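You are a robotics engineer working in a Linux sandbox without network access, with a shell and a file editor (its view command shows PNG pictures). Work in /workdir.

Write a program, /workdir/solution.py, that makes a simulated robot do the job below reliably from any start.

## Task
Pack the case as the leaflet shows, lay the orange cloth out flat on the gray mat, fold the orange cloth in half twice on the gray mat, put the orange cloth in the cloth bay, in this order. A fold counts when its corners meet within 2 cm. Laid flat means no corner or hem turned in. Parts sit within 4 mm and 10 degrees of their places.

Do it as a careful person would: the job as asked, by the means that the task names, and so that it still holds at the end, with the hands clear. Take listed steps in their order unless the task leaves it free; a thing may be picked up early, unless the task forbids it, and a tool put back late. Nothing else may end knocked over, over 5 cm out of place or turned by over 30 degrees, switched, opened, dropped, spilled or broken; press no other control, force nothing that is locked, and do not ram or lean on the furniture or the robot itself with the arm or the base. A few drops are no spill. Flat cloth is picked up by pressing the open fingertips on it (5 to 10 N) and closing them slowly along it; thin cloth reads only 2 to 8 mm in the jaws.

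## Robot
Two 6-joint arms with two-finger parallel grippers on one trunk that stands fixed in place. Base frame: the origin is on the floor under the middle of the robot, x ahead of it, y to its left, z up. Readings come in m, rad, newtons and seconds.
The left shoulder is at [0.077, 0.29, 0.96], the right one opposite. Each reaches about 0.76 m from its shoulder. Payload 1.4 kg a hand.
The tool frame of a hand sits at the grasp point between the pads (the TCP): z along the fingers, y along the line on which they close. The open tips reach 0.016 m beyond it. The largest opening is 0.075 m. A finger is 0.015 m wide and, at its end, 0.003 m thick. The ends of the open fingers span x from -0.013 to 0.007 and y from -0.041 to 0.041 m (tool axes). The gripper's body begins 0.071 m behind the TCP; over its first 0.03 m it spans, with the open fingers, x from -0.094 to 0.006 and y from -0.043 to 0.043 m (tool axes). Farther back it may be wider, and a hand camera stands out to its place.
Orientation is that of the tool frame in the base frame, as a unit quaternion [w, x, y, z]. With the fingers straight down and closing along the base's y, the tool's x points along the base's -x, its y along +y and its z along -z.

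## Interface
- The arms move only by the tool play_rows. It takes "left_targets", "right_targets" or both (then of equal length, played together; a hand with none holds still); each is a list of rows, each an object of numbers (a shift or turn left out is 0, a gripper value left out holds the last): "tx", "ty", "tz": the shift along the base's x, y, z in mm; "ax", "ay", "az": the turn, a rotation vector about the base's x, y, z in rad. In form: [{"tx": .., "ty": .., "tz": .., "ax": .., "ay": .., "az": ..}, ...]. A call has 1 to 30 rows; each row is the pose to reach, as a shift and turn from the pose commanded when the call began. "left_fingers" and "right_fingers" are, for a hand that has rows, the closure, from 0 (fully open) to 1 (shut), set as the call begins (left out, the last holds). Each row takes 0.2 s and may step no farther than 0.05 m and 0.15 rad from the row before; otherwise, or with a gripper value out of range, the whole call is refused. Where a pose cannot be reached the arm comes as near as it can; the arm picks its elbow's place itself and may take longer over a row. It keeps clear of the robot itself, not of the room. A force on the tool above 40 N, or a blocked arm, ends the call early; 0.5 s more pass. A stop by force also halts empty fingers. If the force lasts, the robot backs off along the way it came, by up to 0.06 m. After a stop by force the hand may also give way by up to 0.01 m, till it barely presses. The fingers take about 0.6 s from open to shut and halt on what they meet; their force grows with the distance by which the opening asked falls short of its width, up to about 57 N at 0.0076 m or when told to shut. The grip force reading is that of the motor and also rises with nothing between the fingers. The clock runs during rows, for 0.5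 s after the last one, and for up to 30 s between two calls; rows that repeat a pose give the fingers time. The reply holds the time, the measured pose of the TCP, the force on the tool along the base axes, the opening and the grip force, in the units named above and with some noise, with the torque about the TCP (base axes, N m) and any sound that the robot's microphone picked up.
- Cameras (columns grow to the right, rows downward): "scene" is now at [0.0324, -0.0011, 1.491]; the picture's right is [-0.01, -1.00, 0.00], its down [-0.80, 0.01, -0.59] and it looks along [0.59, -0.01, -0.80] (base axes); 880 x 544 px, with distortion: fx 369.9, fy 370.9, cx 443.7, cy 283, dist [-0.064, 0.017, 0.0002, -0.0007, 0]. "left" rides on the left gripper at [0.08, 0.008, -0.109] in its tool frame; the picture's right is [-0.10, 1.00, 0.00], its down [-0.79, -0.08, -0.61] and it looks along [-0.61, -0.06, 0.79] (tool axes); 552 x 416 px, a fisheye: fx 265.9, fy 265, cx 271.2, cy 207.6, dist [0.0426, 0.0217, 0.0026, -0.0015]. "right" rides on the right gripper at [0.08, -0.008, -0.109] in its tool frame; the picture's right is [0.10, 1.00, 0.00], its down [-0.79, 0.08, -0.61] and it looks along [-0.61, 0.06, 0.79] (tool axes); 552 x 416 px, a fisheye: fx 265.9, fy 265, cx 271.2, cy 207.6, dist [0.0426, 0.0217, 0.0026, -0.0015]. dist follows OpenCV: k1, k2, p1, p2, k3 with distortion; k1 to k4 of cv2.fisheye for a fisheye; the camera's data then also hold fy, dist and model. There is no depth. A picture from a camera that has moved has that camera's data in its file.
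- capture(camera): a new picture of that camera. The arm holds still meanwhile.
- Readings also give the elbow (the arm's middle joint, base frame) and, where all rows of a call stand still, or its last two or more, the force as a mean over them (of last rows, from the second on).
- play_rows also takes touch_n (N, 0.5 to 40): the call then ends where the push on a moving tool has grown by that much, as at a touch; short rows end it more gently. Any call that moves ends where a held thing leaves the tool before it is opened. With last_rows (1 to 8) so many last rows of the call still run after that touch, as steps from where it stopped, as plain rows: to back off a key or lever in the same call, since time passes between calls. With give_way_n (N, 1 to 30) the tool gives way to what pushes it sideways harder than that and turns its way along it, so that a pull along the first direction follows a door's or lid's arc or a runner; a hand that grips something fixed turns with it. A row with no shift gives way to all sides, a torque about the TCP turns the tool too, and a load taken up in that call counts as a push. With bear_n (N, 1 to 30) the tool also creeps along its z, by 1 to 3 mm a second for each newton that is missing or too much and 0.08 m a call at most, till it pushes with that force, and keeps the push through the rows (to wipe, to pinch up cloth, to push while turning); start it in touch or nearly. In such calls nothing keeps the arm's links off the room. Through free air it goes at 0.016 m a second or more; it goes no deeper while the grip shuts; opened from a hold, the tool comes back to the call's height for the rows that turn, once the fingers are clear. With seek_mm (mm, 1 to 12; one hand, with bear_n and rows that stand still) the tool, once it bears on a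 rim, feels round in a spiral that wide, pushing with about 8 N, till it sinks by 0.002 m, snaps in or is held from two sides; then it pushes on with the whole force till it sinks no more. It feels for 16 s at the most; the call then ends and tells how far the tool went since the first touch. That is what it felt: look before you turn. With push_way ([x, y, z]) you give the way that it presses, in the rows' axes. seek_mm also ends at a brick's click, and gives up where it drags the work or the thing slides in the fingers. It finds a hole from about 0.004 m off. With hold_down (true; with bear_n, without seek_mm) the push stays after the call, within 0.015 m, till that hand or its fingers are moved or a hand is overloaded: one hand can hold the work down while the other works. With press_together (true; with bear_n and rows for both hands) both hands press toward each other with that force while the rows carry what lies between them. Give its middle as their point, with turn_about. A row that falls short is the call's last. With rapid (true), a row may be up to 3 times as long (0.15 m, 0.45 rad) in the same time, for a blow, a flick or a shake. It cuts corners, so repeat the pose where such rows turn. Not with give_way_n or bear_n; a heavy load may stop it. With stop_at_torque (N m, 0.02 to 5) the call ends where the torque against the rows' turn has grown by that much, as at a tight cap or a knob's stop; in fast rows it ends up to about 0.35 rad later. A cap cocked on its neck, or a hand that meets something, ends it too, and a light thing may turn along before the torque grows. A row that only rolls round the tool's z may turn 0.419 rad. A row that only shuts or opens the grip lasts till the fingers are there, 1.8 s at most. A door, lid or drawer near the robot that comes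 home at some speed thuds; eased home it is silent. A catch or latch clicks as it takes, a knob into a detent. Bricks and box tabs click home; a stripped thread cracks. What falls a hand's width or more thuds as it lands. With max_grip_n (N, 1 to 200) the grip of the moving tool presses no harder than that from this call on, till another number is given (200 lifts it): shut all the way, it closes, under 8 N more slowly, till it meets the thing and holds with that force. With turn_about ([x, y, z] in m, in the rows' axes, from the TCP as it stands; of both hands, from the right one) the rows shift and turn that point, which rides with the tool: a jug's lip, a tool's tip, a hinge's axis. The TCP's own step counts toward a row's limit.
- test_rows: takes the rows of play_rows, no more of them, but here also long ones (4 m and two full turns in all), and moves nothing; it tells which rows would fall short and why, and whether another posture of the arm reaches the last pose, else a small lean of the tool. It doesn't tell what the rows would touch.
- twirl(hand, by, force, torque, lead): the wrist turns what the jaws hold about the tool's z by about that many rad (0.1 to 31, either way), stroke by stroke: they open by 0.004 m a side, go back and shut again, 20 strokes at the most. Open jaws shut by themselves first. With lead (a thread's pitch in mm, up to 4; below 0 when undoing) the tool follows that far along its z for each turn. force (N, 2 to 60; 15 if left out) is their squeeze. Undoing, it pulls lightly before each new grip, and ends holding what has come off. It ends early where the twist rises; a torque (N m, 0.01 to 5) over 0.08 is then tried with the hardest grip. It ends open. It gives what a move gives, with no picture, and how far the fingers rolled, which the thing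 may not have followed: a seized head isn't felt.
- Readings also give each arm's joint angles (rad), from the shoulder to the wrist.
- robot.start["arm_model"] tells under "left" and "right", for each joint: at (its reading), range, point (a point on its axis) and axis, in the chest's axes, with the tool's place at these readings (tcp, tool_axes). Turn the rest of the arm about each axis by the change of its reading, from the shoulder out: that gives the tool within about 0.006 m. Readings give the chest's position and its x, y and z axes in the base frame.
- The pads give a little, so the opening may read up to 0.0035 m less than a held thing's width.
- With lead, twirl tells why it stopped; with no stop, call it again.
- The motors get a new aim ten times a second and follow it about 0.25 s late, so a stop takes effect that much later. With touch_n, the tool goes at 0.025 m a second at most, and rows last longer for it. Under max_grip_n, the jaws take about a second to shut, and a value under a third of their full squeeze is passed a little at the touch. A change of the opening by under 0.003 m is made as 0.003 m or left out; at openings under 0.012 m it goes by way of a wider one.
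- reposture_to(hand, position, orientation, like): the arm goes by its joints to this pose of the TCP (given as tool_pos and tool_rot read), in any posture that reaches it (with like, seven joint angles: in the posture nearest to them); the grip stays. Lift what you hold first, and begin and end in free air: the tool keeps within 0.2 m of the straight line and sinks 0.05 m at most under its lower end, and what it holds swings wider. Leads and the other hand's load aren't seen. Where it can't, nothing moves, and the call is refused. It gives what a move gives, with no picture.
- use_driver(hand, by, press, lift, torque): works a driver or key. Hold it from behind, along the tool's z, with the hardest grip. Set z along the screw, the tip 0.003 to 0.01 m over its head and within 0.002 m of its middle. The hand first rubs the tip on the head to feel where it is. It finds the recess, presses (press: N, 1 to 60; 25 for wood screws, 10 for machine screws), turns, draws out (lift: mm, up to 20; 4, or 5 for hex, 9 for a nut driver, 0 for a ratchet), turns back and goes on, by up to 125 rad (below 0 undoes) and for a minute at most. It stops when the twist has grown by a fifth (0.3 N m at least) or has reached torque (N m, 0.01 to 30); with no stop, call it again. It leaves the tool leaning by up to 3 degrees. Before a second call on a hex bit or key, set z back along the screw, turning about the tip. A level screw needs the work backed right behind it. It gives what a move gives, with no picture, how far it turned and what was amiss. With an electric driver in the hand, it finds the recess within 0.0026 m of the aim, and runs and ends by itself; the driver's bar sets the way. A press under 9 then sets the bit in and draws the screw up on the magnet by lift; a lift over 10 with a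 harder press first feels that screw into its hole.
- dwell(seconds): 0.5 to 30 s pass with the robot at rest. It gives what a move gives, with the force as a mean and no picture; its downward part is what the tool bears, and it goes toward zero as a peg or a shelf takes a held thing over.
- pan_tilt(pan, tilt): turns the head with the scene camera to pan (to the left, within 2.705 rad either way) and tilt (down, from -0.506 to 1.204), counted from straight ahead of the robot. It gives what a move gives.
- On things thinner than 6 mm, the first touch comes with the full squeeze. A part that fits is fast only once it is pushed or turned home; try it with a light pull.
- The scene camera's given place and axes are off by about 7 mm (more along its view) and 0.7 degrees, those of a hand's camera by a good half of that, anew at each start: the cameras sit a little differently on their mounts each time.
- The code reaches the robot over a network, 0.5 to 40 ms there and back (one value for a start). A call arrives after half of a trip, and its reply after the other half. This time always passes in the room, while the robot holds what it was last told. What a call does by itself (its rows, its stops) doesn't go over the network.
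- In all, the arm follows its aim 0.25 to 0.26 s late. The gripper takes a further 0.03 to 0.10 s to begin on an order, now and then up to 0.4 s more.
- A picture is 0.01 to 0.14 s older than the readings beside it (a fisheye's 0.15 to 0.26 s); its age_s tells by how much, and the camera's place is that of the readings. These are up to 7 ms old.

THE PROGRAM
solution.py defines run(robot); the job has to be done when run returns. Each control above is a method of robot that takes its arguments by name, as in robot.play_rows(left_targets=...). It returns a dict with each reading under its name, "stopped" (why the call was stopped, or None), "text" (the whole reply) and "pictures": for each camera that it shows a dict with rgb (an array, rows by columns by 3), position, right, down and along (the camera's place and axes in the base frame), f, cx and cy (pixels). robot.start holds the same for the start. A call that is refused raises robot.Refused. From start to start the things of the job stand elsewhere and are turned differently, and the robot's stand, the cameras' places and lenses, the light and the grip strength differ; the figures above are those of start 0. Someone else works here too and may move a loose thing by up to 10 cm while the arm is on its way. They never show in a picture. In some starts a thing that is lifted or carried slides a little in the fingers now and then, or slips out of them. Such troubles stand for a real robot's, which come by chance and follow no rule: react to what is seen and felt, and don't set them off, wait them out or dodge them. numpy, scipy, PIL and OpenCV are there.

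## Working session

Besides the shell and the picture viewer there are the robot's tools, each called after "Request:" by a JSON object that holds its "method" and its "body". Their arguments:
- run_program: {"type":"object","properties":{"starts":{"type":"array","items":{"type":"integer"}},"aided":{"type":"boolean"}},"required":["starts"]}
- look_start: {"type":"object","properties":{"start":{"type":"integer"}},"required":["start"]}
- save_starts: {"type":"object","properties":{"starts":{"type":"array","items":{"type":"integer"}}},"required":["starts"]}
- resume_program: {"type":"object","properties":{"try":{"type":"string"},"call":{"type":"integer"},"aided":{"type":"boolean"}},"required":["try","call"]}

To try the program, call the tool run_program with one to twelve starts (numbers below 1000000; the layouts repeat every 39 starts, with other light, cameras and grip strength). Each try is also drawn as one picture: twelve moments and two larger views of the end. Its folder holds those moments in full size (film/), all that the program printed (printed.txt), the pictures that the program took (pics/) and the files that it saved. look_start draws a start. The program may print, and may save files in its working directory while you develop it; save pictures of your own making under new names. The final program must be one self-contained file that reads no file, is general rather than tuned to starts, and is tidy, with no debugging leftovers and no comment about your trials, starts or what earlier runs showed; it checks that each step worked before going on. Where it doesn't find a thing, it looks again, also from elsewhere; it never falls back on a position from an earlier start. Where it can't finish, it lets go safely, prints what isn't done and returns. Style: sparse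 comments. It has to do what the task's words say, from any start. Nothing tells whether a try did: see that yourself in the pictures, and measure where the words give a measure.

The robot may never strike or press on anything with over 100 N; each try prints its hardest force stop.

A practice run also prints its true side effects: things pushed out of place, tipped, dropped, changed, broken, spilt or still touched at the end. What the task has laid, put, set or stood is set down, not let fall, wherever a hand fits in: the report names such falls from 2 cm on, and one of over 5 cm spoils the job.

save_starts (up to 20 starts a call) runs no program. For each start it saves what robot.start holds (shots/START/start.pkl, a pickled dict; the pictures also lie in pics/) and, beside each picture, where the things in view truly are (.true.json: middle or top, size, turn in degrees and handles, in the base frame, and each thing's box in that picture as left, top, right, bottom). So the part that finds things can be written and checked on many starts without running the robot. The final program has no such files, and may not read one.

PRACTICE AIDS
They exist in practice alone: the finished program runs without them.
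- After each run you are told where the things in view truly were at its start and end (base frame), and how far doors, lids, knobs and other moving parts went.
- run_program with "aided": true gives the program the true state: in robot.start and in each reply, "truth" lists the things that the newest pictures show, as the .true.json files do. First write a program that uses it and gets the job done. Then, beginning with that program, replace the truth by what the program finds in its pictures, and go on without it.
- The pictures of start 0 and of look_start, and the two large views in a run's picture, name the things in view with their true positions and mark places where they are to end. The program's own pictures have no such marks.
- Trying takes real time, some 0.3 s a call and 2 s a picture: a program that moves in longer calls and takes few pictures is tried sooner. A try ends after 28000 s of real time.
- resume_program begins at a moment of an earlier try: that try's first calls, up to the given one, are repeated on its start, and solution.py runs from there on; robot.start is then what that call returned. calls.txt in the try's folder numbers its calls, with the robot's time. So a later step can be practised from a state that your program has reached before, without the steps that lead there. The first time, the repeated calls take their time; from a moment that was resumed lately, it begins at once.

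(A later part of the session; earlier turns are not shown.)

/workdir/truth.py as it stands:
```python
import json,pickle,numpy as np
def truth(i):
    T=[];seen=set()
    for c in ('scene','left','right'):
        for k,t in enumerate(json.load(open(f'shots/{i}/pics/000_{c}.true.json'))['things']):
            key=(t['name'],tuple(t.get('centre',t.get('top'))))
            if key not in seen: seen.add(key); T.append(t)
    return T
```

View /workdir/v/a.png

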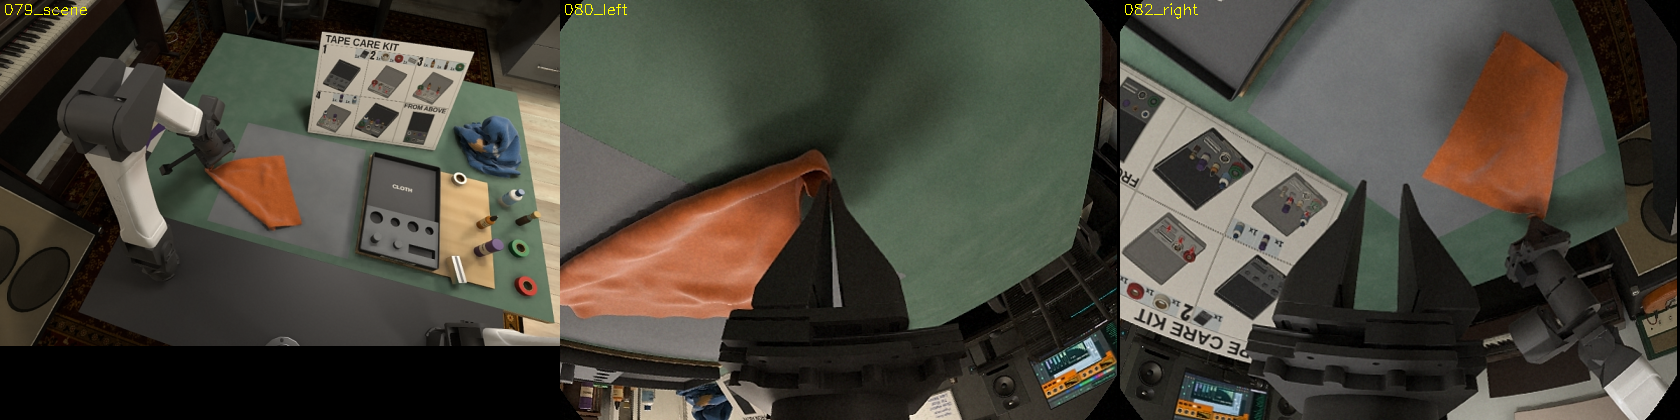

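```bash
cd /workdir && ls && wc -l src/*.py devtail.py && cat mk.sh dev.py devtail.py
```

```text
__pycache__
dev.py
devtail.py
last.sh
mk.sh
pics
runs
sheet.py
shots
solution.py
src
start0
truth.py
v
  210 src/a_geom.py
  253 src/b_edges.py
  399 src/c_arm.py
   36 devtail.py
  898 total
#!/bin/bash
cat /workdir/src/[a-y]_*.py /workdir/devtail.py $1 > /workdir/solution.py; python3 -m py_compile /workdir/solution.py; date
import sys,glob,pickle,time,os
src=''.join(open(f).read() for f in sorted(glob.glob('/workdir/src/[a-y]_*.py')))
open('/tmp/lib_all.py','w').write(src)
exec(compile(src,'/tmp/lib_all.py','exec'))
np.set_printoptions(precision=4,suppress=True,linewidth=200)
from truth import truth

# ---- dev only ----
import pickle, time as _time, traceback, os
_LOG=open('log.txt','w')
_now=[0.0,0]
def log(*a):
    _LOG.write('[%d %.0fs] '%(_now[1],_now[0])+' '.join(np.array2string(x,precision=4,suppress_small=True,max_line_width=250) if isinstance(x,np.ndarray) else ('%.4f'%x if isinstance(x,float) else str(x)) for x in a)+'\n'); _LOG.flush()
class Tap:
    def __init__(s,robot):
        s.r=robot; s.start=robot.start; s.Refused=robot.Refused; s.rec=[]; s.truth=robot.start.get('truth'); s.hook=None
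    def __getattr__(s,n):
        f=getattr(s.r,n)
        def g(**k):
            _now[1]+=1
            r=f(**k); _now[0]=r.get('time',_now[0])
            if r.get('truth'): s.truth=r['truth']
            if r.get('stopped'): log('  STOP',r['stopped'][:110])
            s.rec.append((n,k,r)); return r
        return g
def checkpoint(name,rig,**extra):
    rb=rig.robot; rig.robot=None
    try: pickle.dump((_now[1],dict(site=rig.site.__dict__,fix=rig.scene_fix,arms={n:{k:v for k,v in a.__dict__.items() if k!='chain'} for n,a in rig.arms.items()},start=rb.start0 if 'start0' in rb.__dict__ else rb.start,extra=extra)),open('cp_%s.pkl'%name,'wb'))
    finally: rig.robot=rb
    log('checkpoint',name,'call',_now[1])
def restore(robot,path):
    n,d=pickle.load(open(path,'rb')); now=robot.start; robot.start=d['start']; robot.start0=d['start']; rig=Rig(robot); _now[1]=n
    rig.site=Site.__new__(Site); rig.site.__dict__.update(d['site']); rig.scene_fix=d['fix']
    for k,a in rig.arms.items(): a.__dict__.update(d['arms'][k])
    return rig,d['extra']
def run(robot):
    robot=Tap(robot); t=_time.time()
    try: experiment(robot)
    except Exception:
        log(traceback.format_exc()); print(traceback.format_exc()[-600:])
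    finally:
        log('wall',_time.time()-t); pickle.dump((robot.start,robot.rec),open('rec.pkl','wb'))
```

```bash
cd /workdir && cat src/a_geom.py src/b_edges.py
```

```text
"""Packs the tape care case, then spreads, folds and stows the orange cloth."""
import itertools

import cv2
import numpy as np
from scipy import ndimage, optimize
from scipy.spatial.transform import Rotation

UP = np.array([0.0, 0.0, 1.0])
DOWN = np.diag([-1.0, 1.0, -1.0])
HANDS = ("left", "right")


def vec(*values):
    return np.array(values, float)


def unit(v):
    v = np.asarray(v, float)
    return v / (np.linalg.norm(v, axis=-1, keepdims=True) + 1e-12)


def norm(v):
    return float(np.linalg.norm(v))


def rot(rotvec):
    return cv2.Rodrigues(np.asarray(rotvec, float))[0]


def rotvec(matrix):
    return Rotation.from_matrix(matrix).as_rotvec()


def rot_z(angle):
    return rot([0.0, 0.0, angle])


def wrap(angle, period=2 * np.pi):
    return (angle + period / 2) % period - period / 2


def pose(position, matrix=None):
    T = np.eye(4)
    T[:3, 3] = position
    if matrix is not None:
        T[:3, :3] = matrix
    return T


def inverse(T):
    return pose(-T[:3, :3].T @ T[:3, 3], T[:3, :3].T)


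def apply(T, points):
    return np.asarray(points, float) @ T[:3, :3].T + T[:3, 3]


def shifted(T, shift):
    return pose(T[:3, 3] + shift, T[:3, :3])


def nudged(T, step):
    """T shifted by step[:3] and turned by step[3:], both in the base's axes."""
    return pose(T[:3, 3] + step[:3], rot(step[3:]) @ T[:3, :3])


def gap(A, B):
    """The step that nudges pose A onto pose B."""
    return np.r_[B[:3, 3] - A[:3, 3], rotvec(B[:3, :3] @ A[:3, :3].T)]


def facing_down(yaw=0.0, lean=0.0):
    """Tool axes; a positive lean swings the fingertips away from the hand camera's side."""
    return rot_z(yaw) @ rot([0.0, -lean, 0.0]) @ DOWN


class View:
    """One picture with its lens and the pose of its camera."""

    def __init__(self, picture):
        self.rgb = np.ascontiguousarray(picture["rgb"], np.uint8)
        self.height, self.width = self.rgb.shape[:2]
        self.focal = vec(picture["f"], picture.get("fy", picture["f"]))
        self.centre = vec(picture["cx"], picture["cy"])
        self.dist = np.r_[np.asarray(picture.get("dist", []), float), np.zeros(5)]
        self.fisheye = picture.get("model") == "fisheye"
        u, _, vt = np.linalg.svd(np.array([picture[k] for k in ("right", "down", "along")], float).T)
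        self.told = pose(picture["position"], u @ vt)
        self.T = self.told.copy()
        self.blind = np.zeros((self.height, self.width), bool)
        if self.fisheye:
            rows, columns = np.ogrid[:self.height, :self.width]
            self.blind = np.hypot(columns - self.centre[0], rows - self.centre[1]) > 1.13 * self.focal[0]
        self._tones = {}

    @property
    def eye(self):
        return self.T[:3, 3]

    def _distort(self, xy):
        k1, k2, p1, p2, k3 = self.dist[:5]
        x, y = xy[..., 0], xy[..., 1]
        r2 = np.minimum(x * x + y * y, 4.0)
        gain = 1 + r2 * (k1 + r2 * (k2 + r2 * k3))
        return np.stack([x * gain + 2 * p1 * x * y + p2 * (r2 + 2 * x * x),
                         y * gain + 2 * p2 * x * y + p1 * (r2 + 2 * y * y)], -1)

    def _bend(self, angle):
        k, a2 = self.dist, angle * angle
        return 1 + a2 * (k[0] + a2 * (k[1] + a2 * (k[2] + a2 * k[3])))

    def project(self, points, T=None):
        T = self.T if T is None else T
        p = (np.asarray(points, float) - T[:3, 3]) @ T[:3, :3]
        if self.fisheye:
            r = np.hypot(p[..., 0], p[..., 1]) + 1e-12
            angle = np.minimum(np.arctan2(r, p[..., 2]), 1.7)
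            xy = p[..., :2] * (angle * self._bend(angle) / r)[..., None]
        else:
            xy = self._distort(p[..., :2] / np.maximum(p[..., 2:], 1e-3))
        return xy * self.focal + self.centre

    def rays(self, pixels):
        seen = (np.asarray(pixels, float) - self.centre) / self.focal
        if self.fisheye:
            r = np.linalg.norm(seen, axis=-1) + 1e-12
            angle = r.copy()
            for _ in range(8):
                angle = r / self._bend(angle)
            d = np.concatenate([seen * (np.sin(angle) / r)[..., None], np.cos(angle)[..., None]], -1)
        else:
            xy = seen.copy()
            for _ in range(10):
                xy += seen - self._distort(xy)
            d = unit(np.concatenate([xy, np.ones_like(xy[..., :1])], -1))
        return d @ self.T[:3, :3].T

    def on_plane(self, pixels, z):
        d = self.rays(pixels)
        return self.eye + d * ((z - self.eye[2]) / np.minimum(d[..., 2], -1e-6))[..., None]

    def tones(self, blur):
        """Brightness and the red and green shares of it."""
        if blur not in self._tones:
            smooth = cv2.GaussianBlur(self.rgb.astype(np.float32), (0, 0), blur) + 8
            total = smooth.sum(2)
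            self._tones[blur] = np.dstack([total / 3, smooth[..., 0] / total, smooth[..., 1] / total])
        return self._tones[blur]

    def cover(self, points, margin=4):
        """Marks what lies behind the convex body with these corners as not seen."""
        mask = np.zeros(self.blind.shape, np.uint8)
        hull = cv2.convexHull(np.clip(self.project(points), -2000, 3000).astype(np.int32))
        cv2.fillConvexPoly(mask, hull, 1)
        cv2.polylines(mask, [hull], True, 1, 2 * margin + 1)
        self.blind = self.blind | (mask > 0)

    def sees(self, pixels, margin=3):
        u, v = pixels[..., 0], pixels[..., 1]
        inside = (u >= margin) & (u < self.width - margin) & (v >= margin) & (v < self.height - margin)
        rows = np.clip(np.round(v), 0, self.height - 1).astype(int)
        columns = np.clip(np.round(u), 0, self.width - 1).astype(int)
        return inside & ~self.blind[rows, columns]


def sample(image, pixels):
    """Bilinear values of a float32 image at pixels of any shape."""
    flat = np.asarray(pixels, np.float32).reshape(-1, 2)
    padded = np.zeros((-(-len(flat) // 1024) * 1024, 2), np.float32)
    padded[:len(flat)] = flat
    out = cv2.remap(image, padded.reshape(-1, 1024, 2), None, cv2.INTER_LINEAR, borderMode=cv2.BORDER_REPLICATE)
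    return out.reshape((-1,) + image.shape[2:])[:len(flat)].reshape(np.shape(pixels)[:-1] + image.shape[2:])


class Chain:
    """Kinematics of one arm, from the model that the robot gives."""

    def __init__(self, model, chest):
        self.used = [i for i, axis in enumerate(model["axis"]) if norm(axis) > 0.5]
        self.home = np.array(model["at"])[self.used]
        self.limits = np.array(model["range"])[self.used]
        self.points = apply(chest, np.array(model["point"])[self.used])
        self.axes = unit(np.array(model["axis"])[self.used]) @ chest[:3, :3].T
        u, _, vt = np.linalg.svd(np.array(model["tool_axes"]).T)
        self.tool = chest @ pose(model["tcp"], u @ vt)

    def forward(self, q):
        """The tool's pose, its Jacobian and a point on each joint's axis."""
        T = np.eye(4)
        points, axes = np.zeros((6, 3)), np.zeros((6, 3))
        for i in range(6):
            points[i], axes[i] = T[:3, :3] @ self.points[i] + T[:3, 3], T[:3, :3] @ self.axes[i]
            R = rot(self.axes[i] * (q[i] - self.home[i]))
            T = T @ pose(self.points[i] - R @ self.points[i], R)
        T = T @ self.tool
        return T, np.vstack([np.cross(axes, T[:3, 3] - points).T, axes.T]), points

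    def solve(self, T, q=None):
        """Joint angles for a tool pose and how far they stay inside their ranges (negative: out of reach)."""
        q = np.array(self.home if q is None else q)
        for _ in range(40):
            now, J, _ = self.forward(q)
            miss = gap(now, T)
            if norm(miss) < 2e-4:
                return q, float(np.min(np.minimum(q - self.limits[:, 0], self.limits[:, 1] - q)))
            step = J.T @ np.linalg.solve(J @ J.T + 1e-5 * np.eye(6), miss)
            q = np.clip(q + step * min(1.0, 0.5 / (np.abs(step).max() + 1e-9)),
                        self.limits[:, 0] - 0.3, self.limits[:, 1] + 0.3)
        return q, -1.0


# An edge is a row of: point, tangent, outward way, change of tones going outward (zero: any), facing.
# It shows where the eye is on its outward side (facing 1), on its inward side (-1) or always (0).
BRIGHTER, DARKER, LESS_RED, GREENER, ANY = (1, 0, 0), (-1, 0, 0), (0, -3, 0), (0, 0, 6), (0, 0, 0)
TONE_WEIGHTS = np.array([1, 3, 3], np.float32)


def line_edge(a, b, outward, change, count, facing=0):
    a, b = np.asarray(a, float), np.asarray(b, float)
    along = (np.arange(count)[:, None] + 0.5) / count
    return np.c_[a + (b - a) * along, np.tile(np.r_[unit(b - a), outward, change, facing], (count, 1))]


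def ring_edge(centre, radius, change, count, facing=0):
    angle = np.arange(count) * 2 * np.pi / count
    out = np.c_[np.cos(angle), np.sin(angle), 0 * angle]
    return np.c_[centre + radius * out, np.cross(UP, out), out, np.tile(np.r_[change, facing], (count, 1))]


def box_edges(centre, half, z, change, step, facing=0):
    (x, y), (a, b) = centre, half
    sides = []
    for s in (-1, 1):
        sides.append(line_edge((x + s * a, y - 0.9 * b, z), (x + s * a, y + 0.9 * b, z), (s, 0, 0), change,
                               int(1.8 * b / step), facing))
        sides.append(line_edge((x - 0.9 * a, y + s * b, z), (x + 0.9 * a, y + s * b, z), (0, s, 0), change,
                               int(1.8 * a / step), facing))
    return np.vstack(sides)


def placed(edges, T):
    R = T[:3, :3].T
    return np.c_[apply(T, edges[:, :3]), edges[:, 3:6] @ R, edges[:, 6:9] @ R, edges[:, 9:]]


def shown(view, edges):
    """The edges that the view should show, their pixels and their outward normals in the picture."""
    pixels = view.project(edges[:, :3])
    keep = view.sees(pixels, 5) & (edges[:, 12] * np.sum((view.eye - edges[:, :3]) * edges[:, 6:9], 1) >= 0)
    edges, pixels = edges[keep], pixels[keep]
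    tangent = unit(view.project(edges[:, :3] + 1e-4 * edges[:, 3:6]) - pixels)
    normal = np.c_[-tangent[:, 1], tangent[:, 0]]
    way = np.sum(normal * (view.project(edges[:, :3] + 1e-4 * edges[:, 6:9]) - pixels), 1)
    return edges, pixels, normal * np.where(way < 0, -1, 1)[:, None]


def pixel_rates(view, points, pivot):
    """How the points' pixels move with a nudge of their body about the pivot: (n, 2, 6)."""
    pixels = view.project(points)
    shift = np.stack([view.project(points + 1e-5 * axis) - pixels for axis in np.eye(3)], -1) / 1e-5
    return np.concatenate([shift, np.cross((points - pivot)[:, None], shift)], -1)


def contrast(slope, change):
    """Strength of the edges, given the tones' slopes going outward."""
    return np.where(change.any(-1), np.sum(slope * change, -1), np.linalg.norm(slope * TONE_WEIGHTS, axis=-1))


def snap(view, edges, pixels, normal, reach):
    """The pixel where each edge truly is within reach, and how sure that is."""
    steps = np.arange(-reach - 1, reach + 1.01, 0.5)
    tangent = np.c_[normal[:, 1], -normal[:, 0]]
    probes = (pixels[:, None, None] + steps[:, None, None] * normal[:, None, None]
              + vec(-1, 0, 1)[:, None] * tangent[:, None, None])
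    profile = sample(view.tones(0.8), probes).mean(2)
    profile[..., 0] /= profile[..., 0].mean(1, keepdims=True)
    strength = contrast(profile[:, 2:] - profile[:, :-2], edges[:, None, 9:12])
    steps = steps[1:-1]
    best = np.argmax((strength * np.exp(-0.5 * (steps / reach) ** 2))[:, 1:-1], 1) + 1
    before, peak, after = (strength[np.arange(len(best)), best + k] for k in (-1, 0, 1))
    found = (peak >= before) & (peak >= after) & (peak > 0.03)
    offset = np.where(found, steps[best] + 0.25 * (before - after) / np.minimum(before - 2 * peak + after, -1e-9), 0)
    return pixels + offset[:, None] * normal, found * np.minimum(peak / 0.1, 1.0)


def slopes(image):
    image = np.dstack([np.log(image[..., 0]), image[..., 1:]])
    return cv2.Sobel(image, -1, 1, 0) / 8, cv2.Sobel(image, -1, 0, 1) / 8


def search_pose(views, edges_of, T, cov, draws=2500):
    """A rough pose of a body: random trials from cov, narrowed down round by round."""
    rng = np.random.default_rng(0)
    start, spread, prior = T, cov, np.linalg.inv(cov)
    for blur in (3.0, 2.0, 1.5):
        steps = rng.standard_normal((draws, 6)) @ np.linalg.cholesky(spread).T
        steps[0] = 0
        away = steps + gap(start, T)
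        score = -0.3 * np.sum(away @ prior * away, 1)
        for view in views:
            edges, pixels, normal = shown(view, edges_of(T, view))
            pick = np.linspace(0, len(edges) - 1, min(len(edges), 130)).astype(int)
            edges, pixels, normal = edges[pick], pixels[pick], normal[pick]
            if len(edges):
                moved = pixels + np.tensordot(steps, pixel_rates(view, edges[:, :3], T[:3, 3]), (1, 2))
                across, down = slopes(view.tones(blur))
                slope = sample(across, moved) * normal[:, :1] + sample(down, moved) * normal[:, 1:]
                score += (np.tanh(contrast(slope, edges[:, 9:12]) * blur / 0.1) * view.sees(moved, 0)).sum(1)
        best = steps[np.argsort(-score)[:25]]
        T = nudged(T, best[0])
        spread = 0.5 * np.cov(best.T) + 0.02 * spread
        draws = max(draws // 2, 500)
    return T


class Fit:
    """The pose of a body, fitted to its edges in some views, near a prior pose with covariance cov."""

    def __init__(self, views, edges_of, T, cov, reaches=(5, 3, 2), prior=None):
        prior, stiffness = T if prior is None else prior, np.linalg.inv(cov)
        self.information, self.matched, self.expected = np.zeros((6, 6)), 0.0, 0
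        for reach in reaches:
            pairs = []
            for view in views:
                edges, pixels, normal = shown(view, edges_of(T, view))
                if len(edges):
                    pairs.append((view, apply(inverse(T), edges[:, :3]), normal,
                                  *snap(view, edges, pixels, normal, reach)))
            for _ in range(3 if pairs else 0):
                rows, misses, weights = [], [], []
                for view, own, normal, found, sure in pairs:
                    points = apply(T, own)
                    rows.append(np.einsum("nk,nkj->nj", normal, pixel_rates(view, points, T[:3, 3])))
                    misses.append(np.sum((found - view.project(points)) * normal, 1))
                    weights.append(sure)
                J, miss, sure = np.vstack(rows), np.concatenate(misses), np.concatenate(weights)
                weight = sure / (1 + (miss / (0.4 * reach)) ** 2) ** 2 / (0.25 * reach) ** 2
                self.information = J.T @ (J * weight[:, None])
                T = nudged(T, np.linalg.solve(self.information + stiffness,
                                              J.T @ (weight * miss) + stiffness @ gap(T, prior)))
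                self.matched, self.expected = float(np.sum(sure * (np.abs(miss) < 0.8))), len(miss)
        self.T, self.share = T, self.matched / max(self.expected, 1)
        self.cov = np.linalg.inv(self.information + stiffness)


def spread(shift, turn):
    """Covariance of a pose from its spreads in place and in turn, each one number or three."""
    return np.diag(np.r_[np.ones(3) * shift, np.ones(3) * turn] ** 2)


def from_above(view, image, z, xs, ys):
    """The image redrawn on a level plane, and which of those points the view sees."""
    X, Y = np.meshgrid(xs, ys, indexing="ij")
    pixels = view.project(np.stack([X, Y, np.full_like(X, z)], -1))
    return sample(image, pixels), view.sees(pixels)


def find_flat(view, edges):
    """The place and turn on the table at which a flat body's edges fit best."""
    step, pad = 0.004, 75
    xs, ys = np.arange(-0.15, 1.05, step), np.arange(-0.95, 0.95, step)
    image, seen = from_above(view, view.tones(1.5), np.median(edges[:, 2]), xs, ys)
    along_y, along_x = (s * seen[..., None] for s in slopes(cv2.GaussianBlur(image, (0, 0), 0.8)))
    best = (-np.inf, None)
    for yaw in np.arange(-0.6, 0.61, 0.04):
        score, maps = 0.0, {}
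        for edge in placed(edges[::3], pose(np.zeros(3), rot_z(yaw))):
            angle = round(np.arctan2(edge[7], edge[6]) / 0.4) * 0.4
            key = (angle, *edge[9:12])
            if key not in maps:
                slope = along_x * np.float32(np.cos(angle)) + along_y * np.float32(np.sin(angle))
                maps[key] = np.tanh(slope @ edge[9:12].astype(np.float32) / 0.05)
            i, j = np.round(edge[:2] / step).astype(int) + pad
            score = score + maps[key][i:i + len(xs) - 2 * pad, j:j + len(ys) - 2 * pad]
        i, j = np.unravel_index(np.argmax(score), score.shape)
        if score[i, j] > best[0]:
            best = (score[i, j], pose((xs[i + pad], ys[j + pad], 0.0), rot_z(yaw)))
    return best[1]


# The fixtures, each about its own middle, at their heights over the floor.
TABLE_Z, BOARD_Z, BAY_Z, FOAM_Z, RIM_Z = 0.740, 0.749, 0.753, 0.7703, 0.7728
MAT_HALF, BOARD_HALF, CASE_HALF = vec(0.18, 0.20), vec(0.16, 0.185), vec(0.1555, 0.1026)
POCKETS = {"cleaner bottle": (-0.0555, 0.0698, 0.0176), "oil bottle": (-0.0555, 0.0179, 0.0126),
           "swab tube": (-0.0555, -0.0310, 0.0151), "head brush": (-0.0555, -0.0760, 0.0111)}
TALL_PEG, SHORT_PEG, PEG_RADIUS = vec(-0.1183, 0.0671, 0.799), vec(-0.1183, 0.0073, 0.783), 0.010
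SLOT, SLOT_HALF = vec(-0.1184, -0.0581), vec(0.0118, 0.0347)
BAY, BAY_HALF = vec(0.063, 0.0), vec(0.088, 0.098)
FIXTURES = {
    "case": np.vstack(
        [ring_edge(vec(x, y, FOAM_Z), r, BRIGHTER, 28) for x, y, r in POCKETS.values()]
        + [box_edges(SLOT, SLOT_HALF, FOAM_Z, BRIGHTER, 0.0035),
           box_edges((-0.0888, 0.0), (0.0634, 0.0994), FOAM_Z, DARKER, 0.007),
           box_edges((0.0, 0.0), CASE_HALF, RIM_Z, BRIGHTER, 0.009, -1)]),
    "board": np.vstack([box_edges((0.0, 0.0), BOARD_HALF, BOARD_Z, LESS_RED, 0.008, -1),
                        box_edges((0.0, 0.0), BOARD_HALF, TABLE_Z, LESS_RED, 0.008, 1)]),
    "mat": box_edges((0.0, 0.0), MAT_HALF, TABLE_Z, GREENER, 0.01),
}


class Site:
    """Where the case, its board and the mat are. Everything else is measured against them."""

    def __init__(self, view):
        self.poses = {name: find_flat(view, edges) for name, edges in FIXTURES.items()}
        for reaches in ((6, 4, 3), (3, 2), (2,)):
            shares = self.adjust([view], reaches)
        self.found = min(shares.values()) > 0.2

    def adjust(self, views, reaches=(3, 2), doubt=spread(0.012, 0.015)):
        """Fits the fixtures' places and the views' poses to one another; returns how well each fixture shows."""
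        pivot = pose(apply(self.poses["case"], TABLE_Z * UP))
        size, cov, flat = 3 * len(self.poses), spread(0.01, 0.03), np.eye(6)[:, [0, 1, 5]]
        H = np.diag(np.r_[np.tile([1e4, 1e4, 1e3], len(self.poses)), np.tile(1 / np.diag(doubt), len(views))])
        g, shares = np.zeros(len(H)), dict.fromkeys(self.poses, 0.0)
        for (b, name), (v, view) in itertools.product(enumerate(self.poses), enumerate(views)):
            edges = placed(self.own_edges(name, view), inverse(pivot) @ self.poses[name])
            fit = Fit([view], lambda T, _: placed(edges, T), pivot, cov, reaches)
            if fit.matched > 12:
                A = np.zeros((6, len(H)))
                A[:, 3 * b:3 * b + 3], A[:, size + 6 * v:size + 6 * v + 6] = flat, -np.eye(6)
                H += A.T @ fit.information @ A
                g += A.T @ np.linalg.solve(fit.cov, gap(pivot, fit.T))
                shares[name] = max(shares[name], fit.share)
        steps = np.linalg.solve(H, g)
        for b, name in enumerate(self.poses):
            self.poses[name] = nudged(pivot, flat @ steps[3 * b:3 * b + 3]) @ inverse(pivot) @ self.poses[name]
        for view, step in zip(views, steps[size:].reshape(-1, 6)):
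            view.T = nudged(pivot, step) @ inverse(pivot) @ view.T
        return shares

    def own_edges(self, name, view):
        edges = FIXTURES[name]
        if name == "case":
            return edges
        points = apply(self.poses[name], edges[:, :3])
        sight = points + (view.eye - points) * ((RIM_Z - points[:, 2]) / (view.eye[2] - points[:, 2]))[:, None]
        return edges[~self.within("case", points, CASE_HALF + 0.006) & ~self.within("case", sight, CASE_HALF + 0.003)]

    def within(self, name, points, half):
        return (np.abs(apply(inverse(self.poses[name]), points)[..., :2]) < half).all(-1)

    def locate(self, view, pivot, cov, reaches=(4, 3, 2), search=False):
        """Moves the view's camera to where the fixtures' edges say it is; cov is its doubt about the pivot."""
        T = pose(pivot)
        edges = np.vstack([placed(self.own_edges(name, view), inverse(T) @ P) for name, P in self.poses.items()])

        def edges_of(moved, _):
            return placed(edges, moved)

        fit = Fit([view], edges_of, search_pose([view], edges_of, T, cov) if search else T, cov, reaches, T)
        fit.good = fit.matched > 30 and fit.share > 0.25
        if fit.good:
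            view.T = T @ inverse(fit.T) @ view.T
        return fit

    def floor(self, points):
        """Height of what lies under these points."""
        z = np.where(self.within("board", points, BOARD_HALF), BOARD_Z, TABLE_Z)
        z = np.where(self.within("case", points, CASE_HALF), RIM_Z, z)
        own = apply(inverse(self.poses["case"]), points)[..., :2]
        return np.where((np.abs(own - BAY) < BAY_HALF).all(-1), BAY_Z, z)
```

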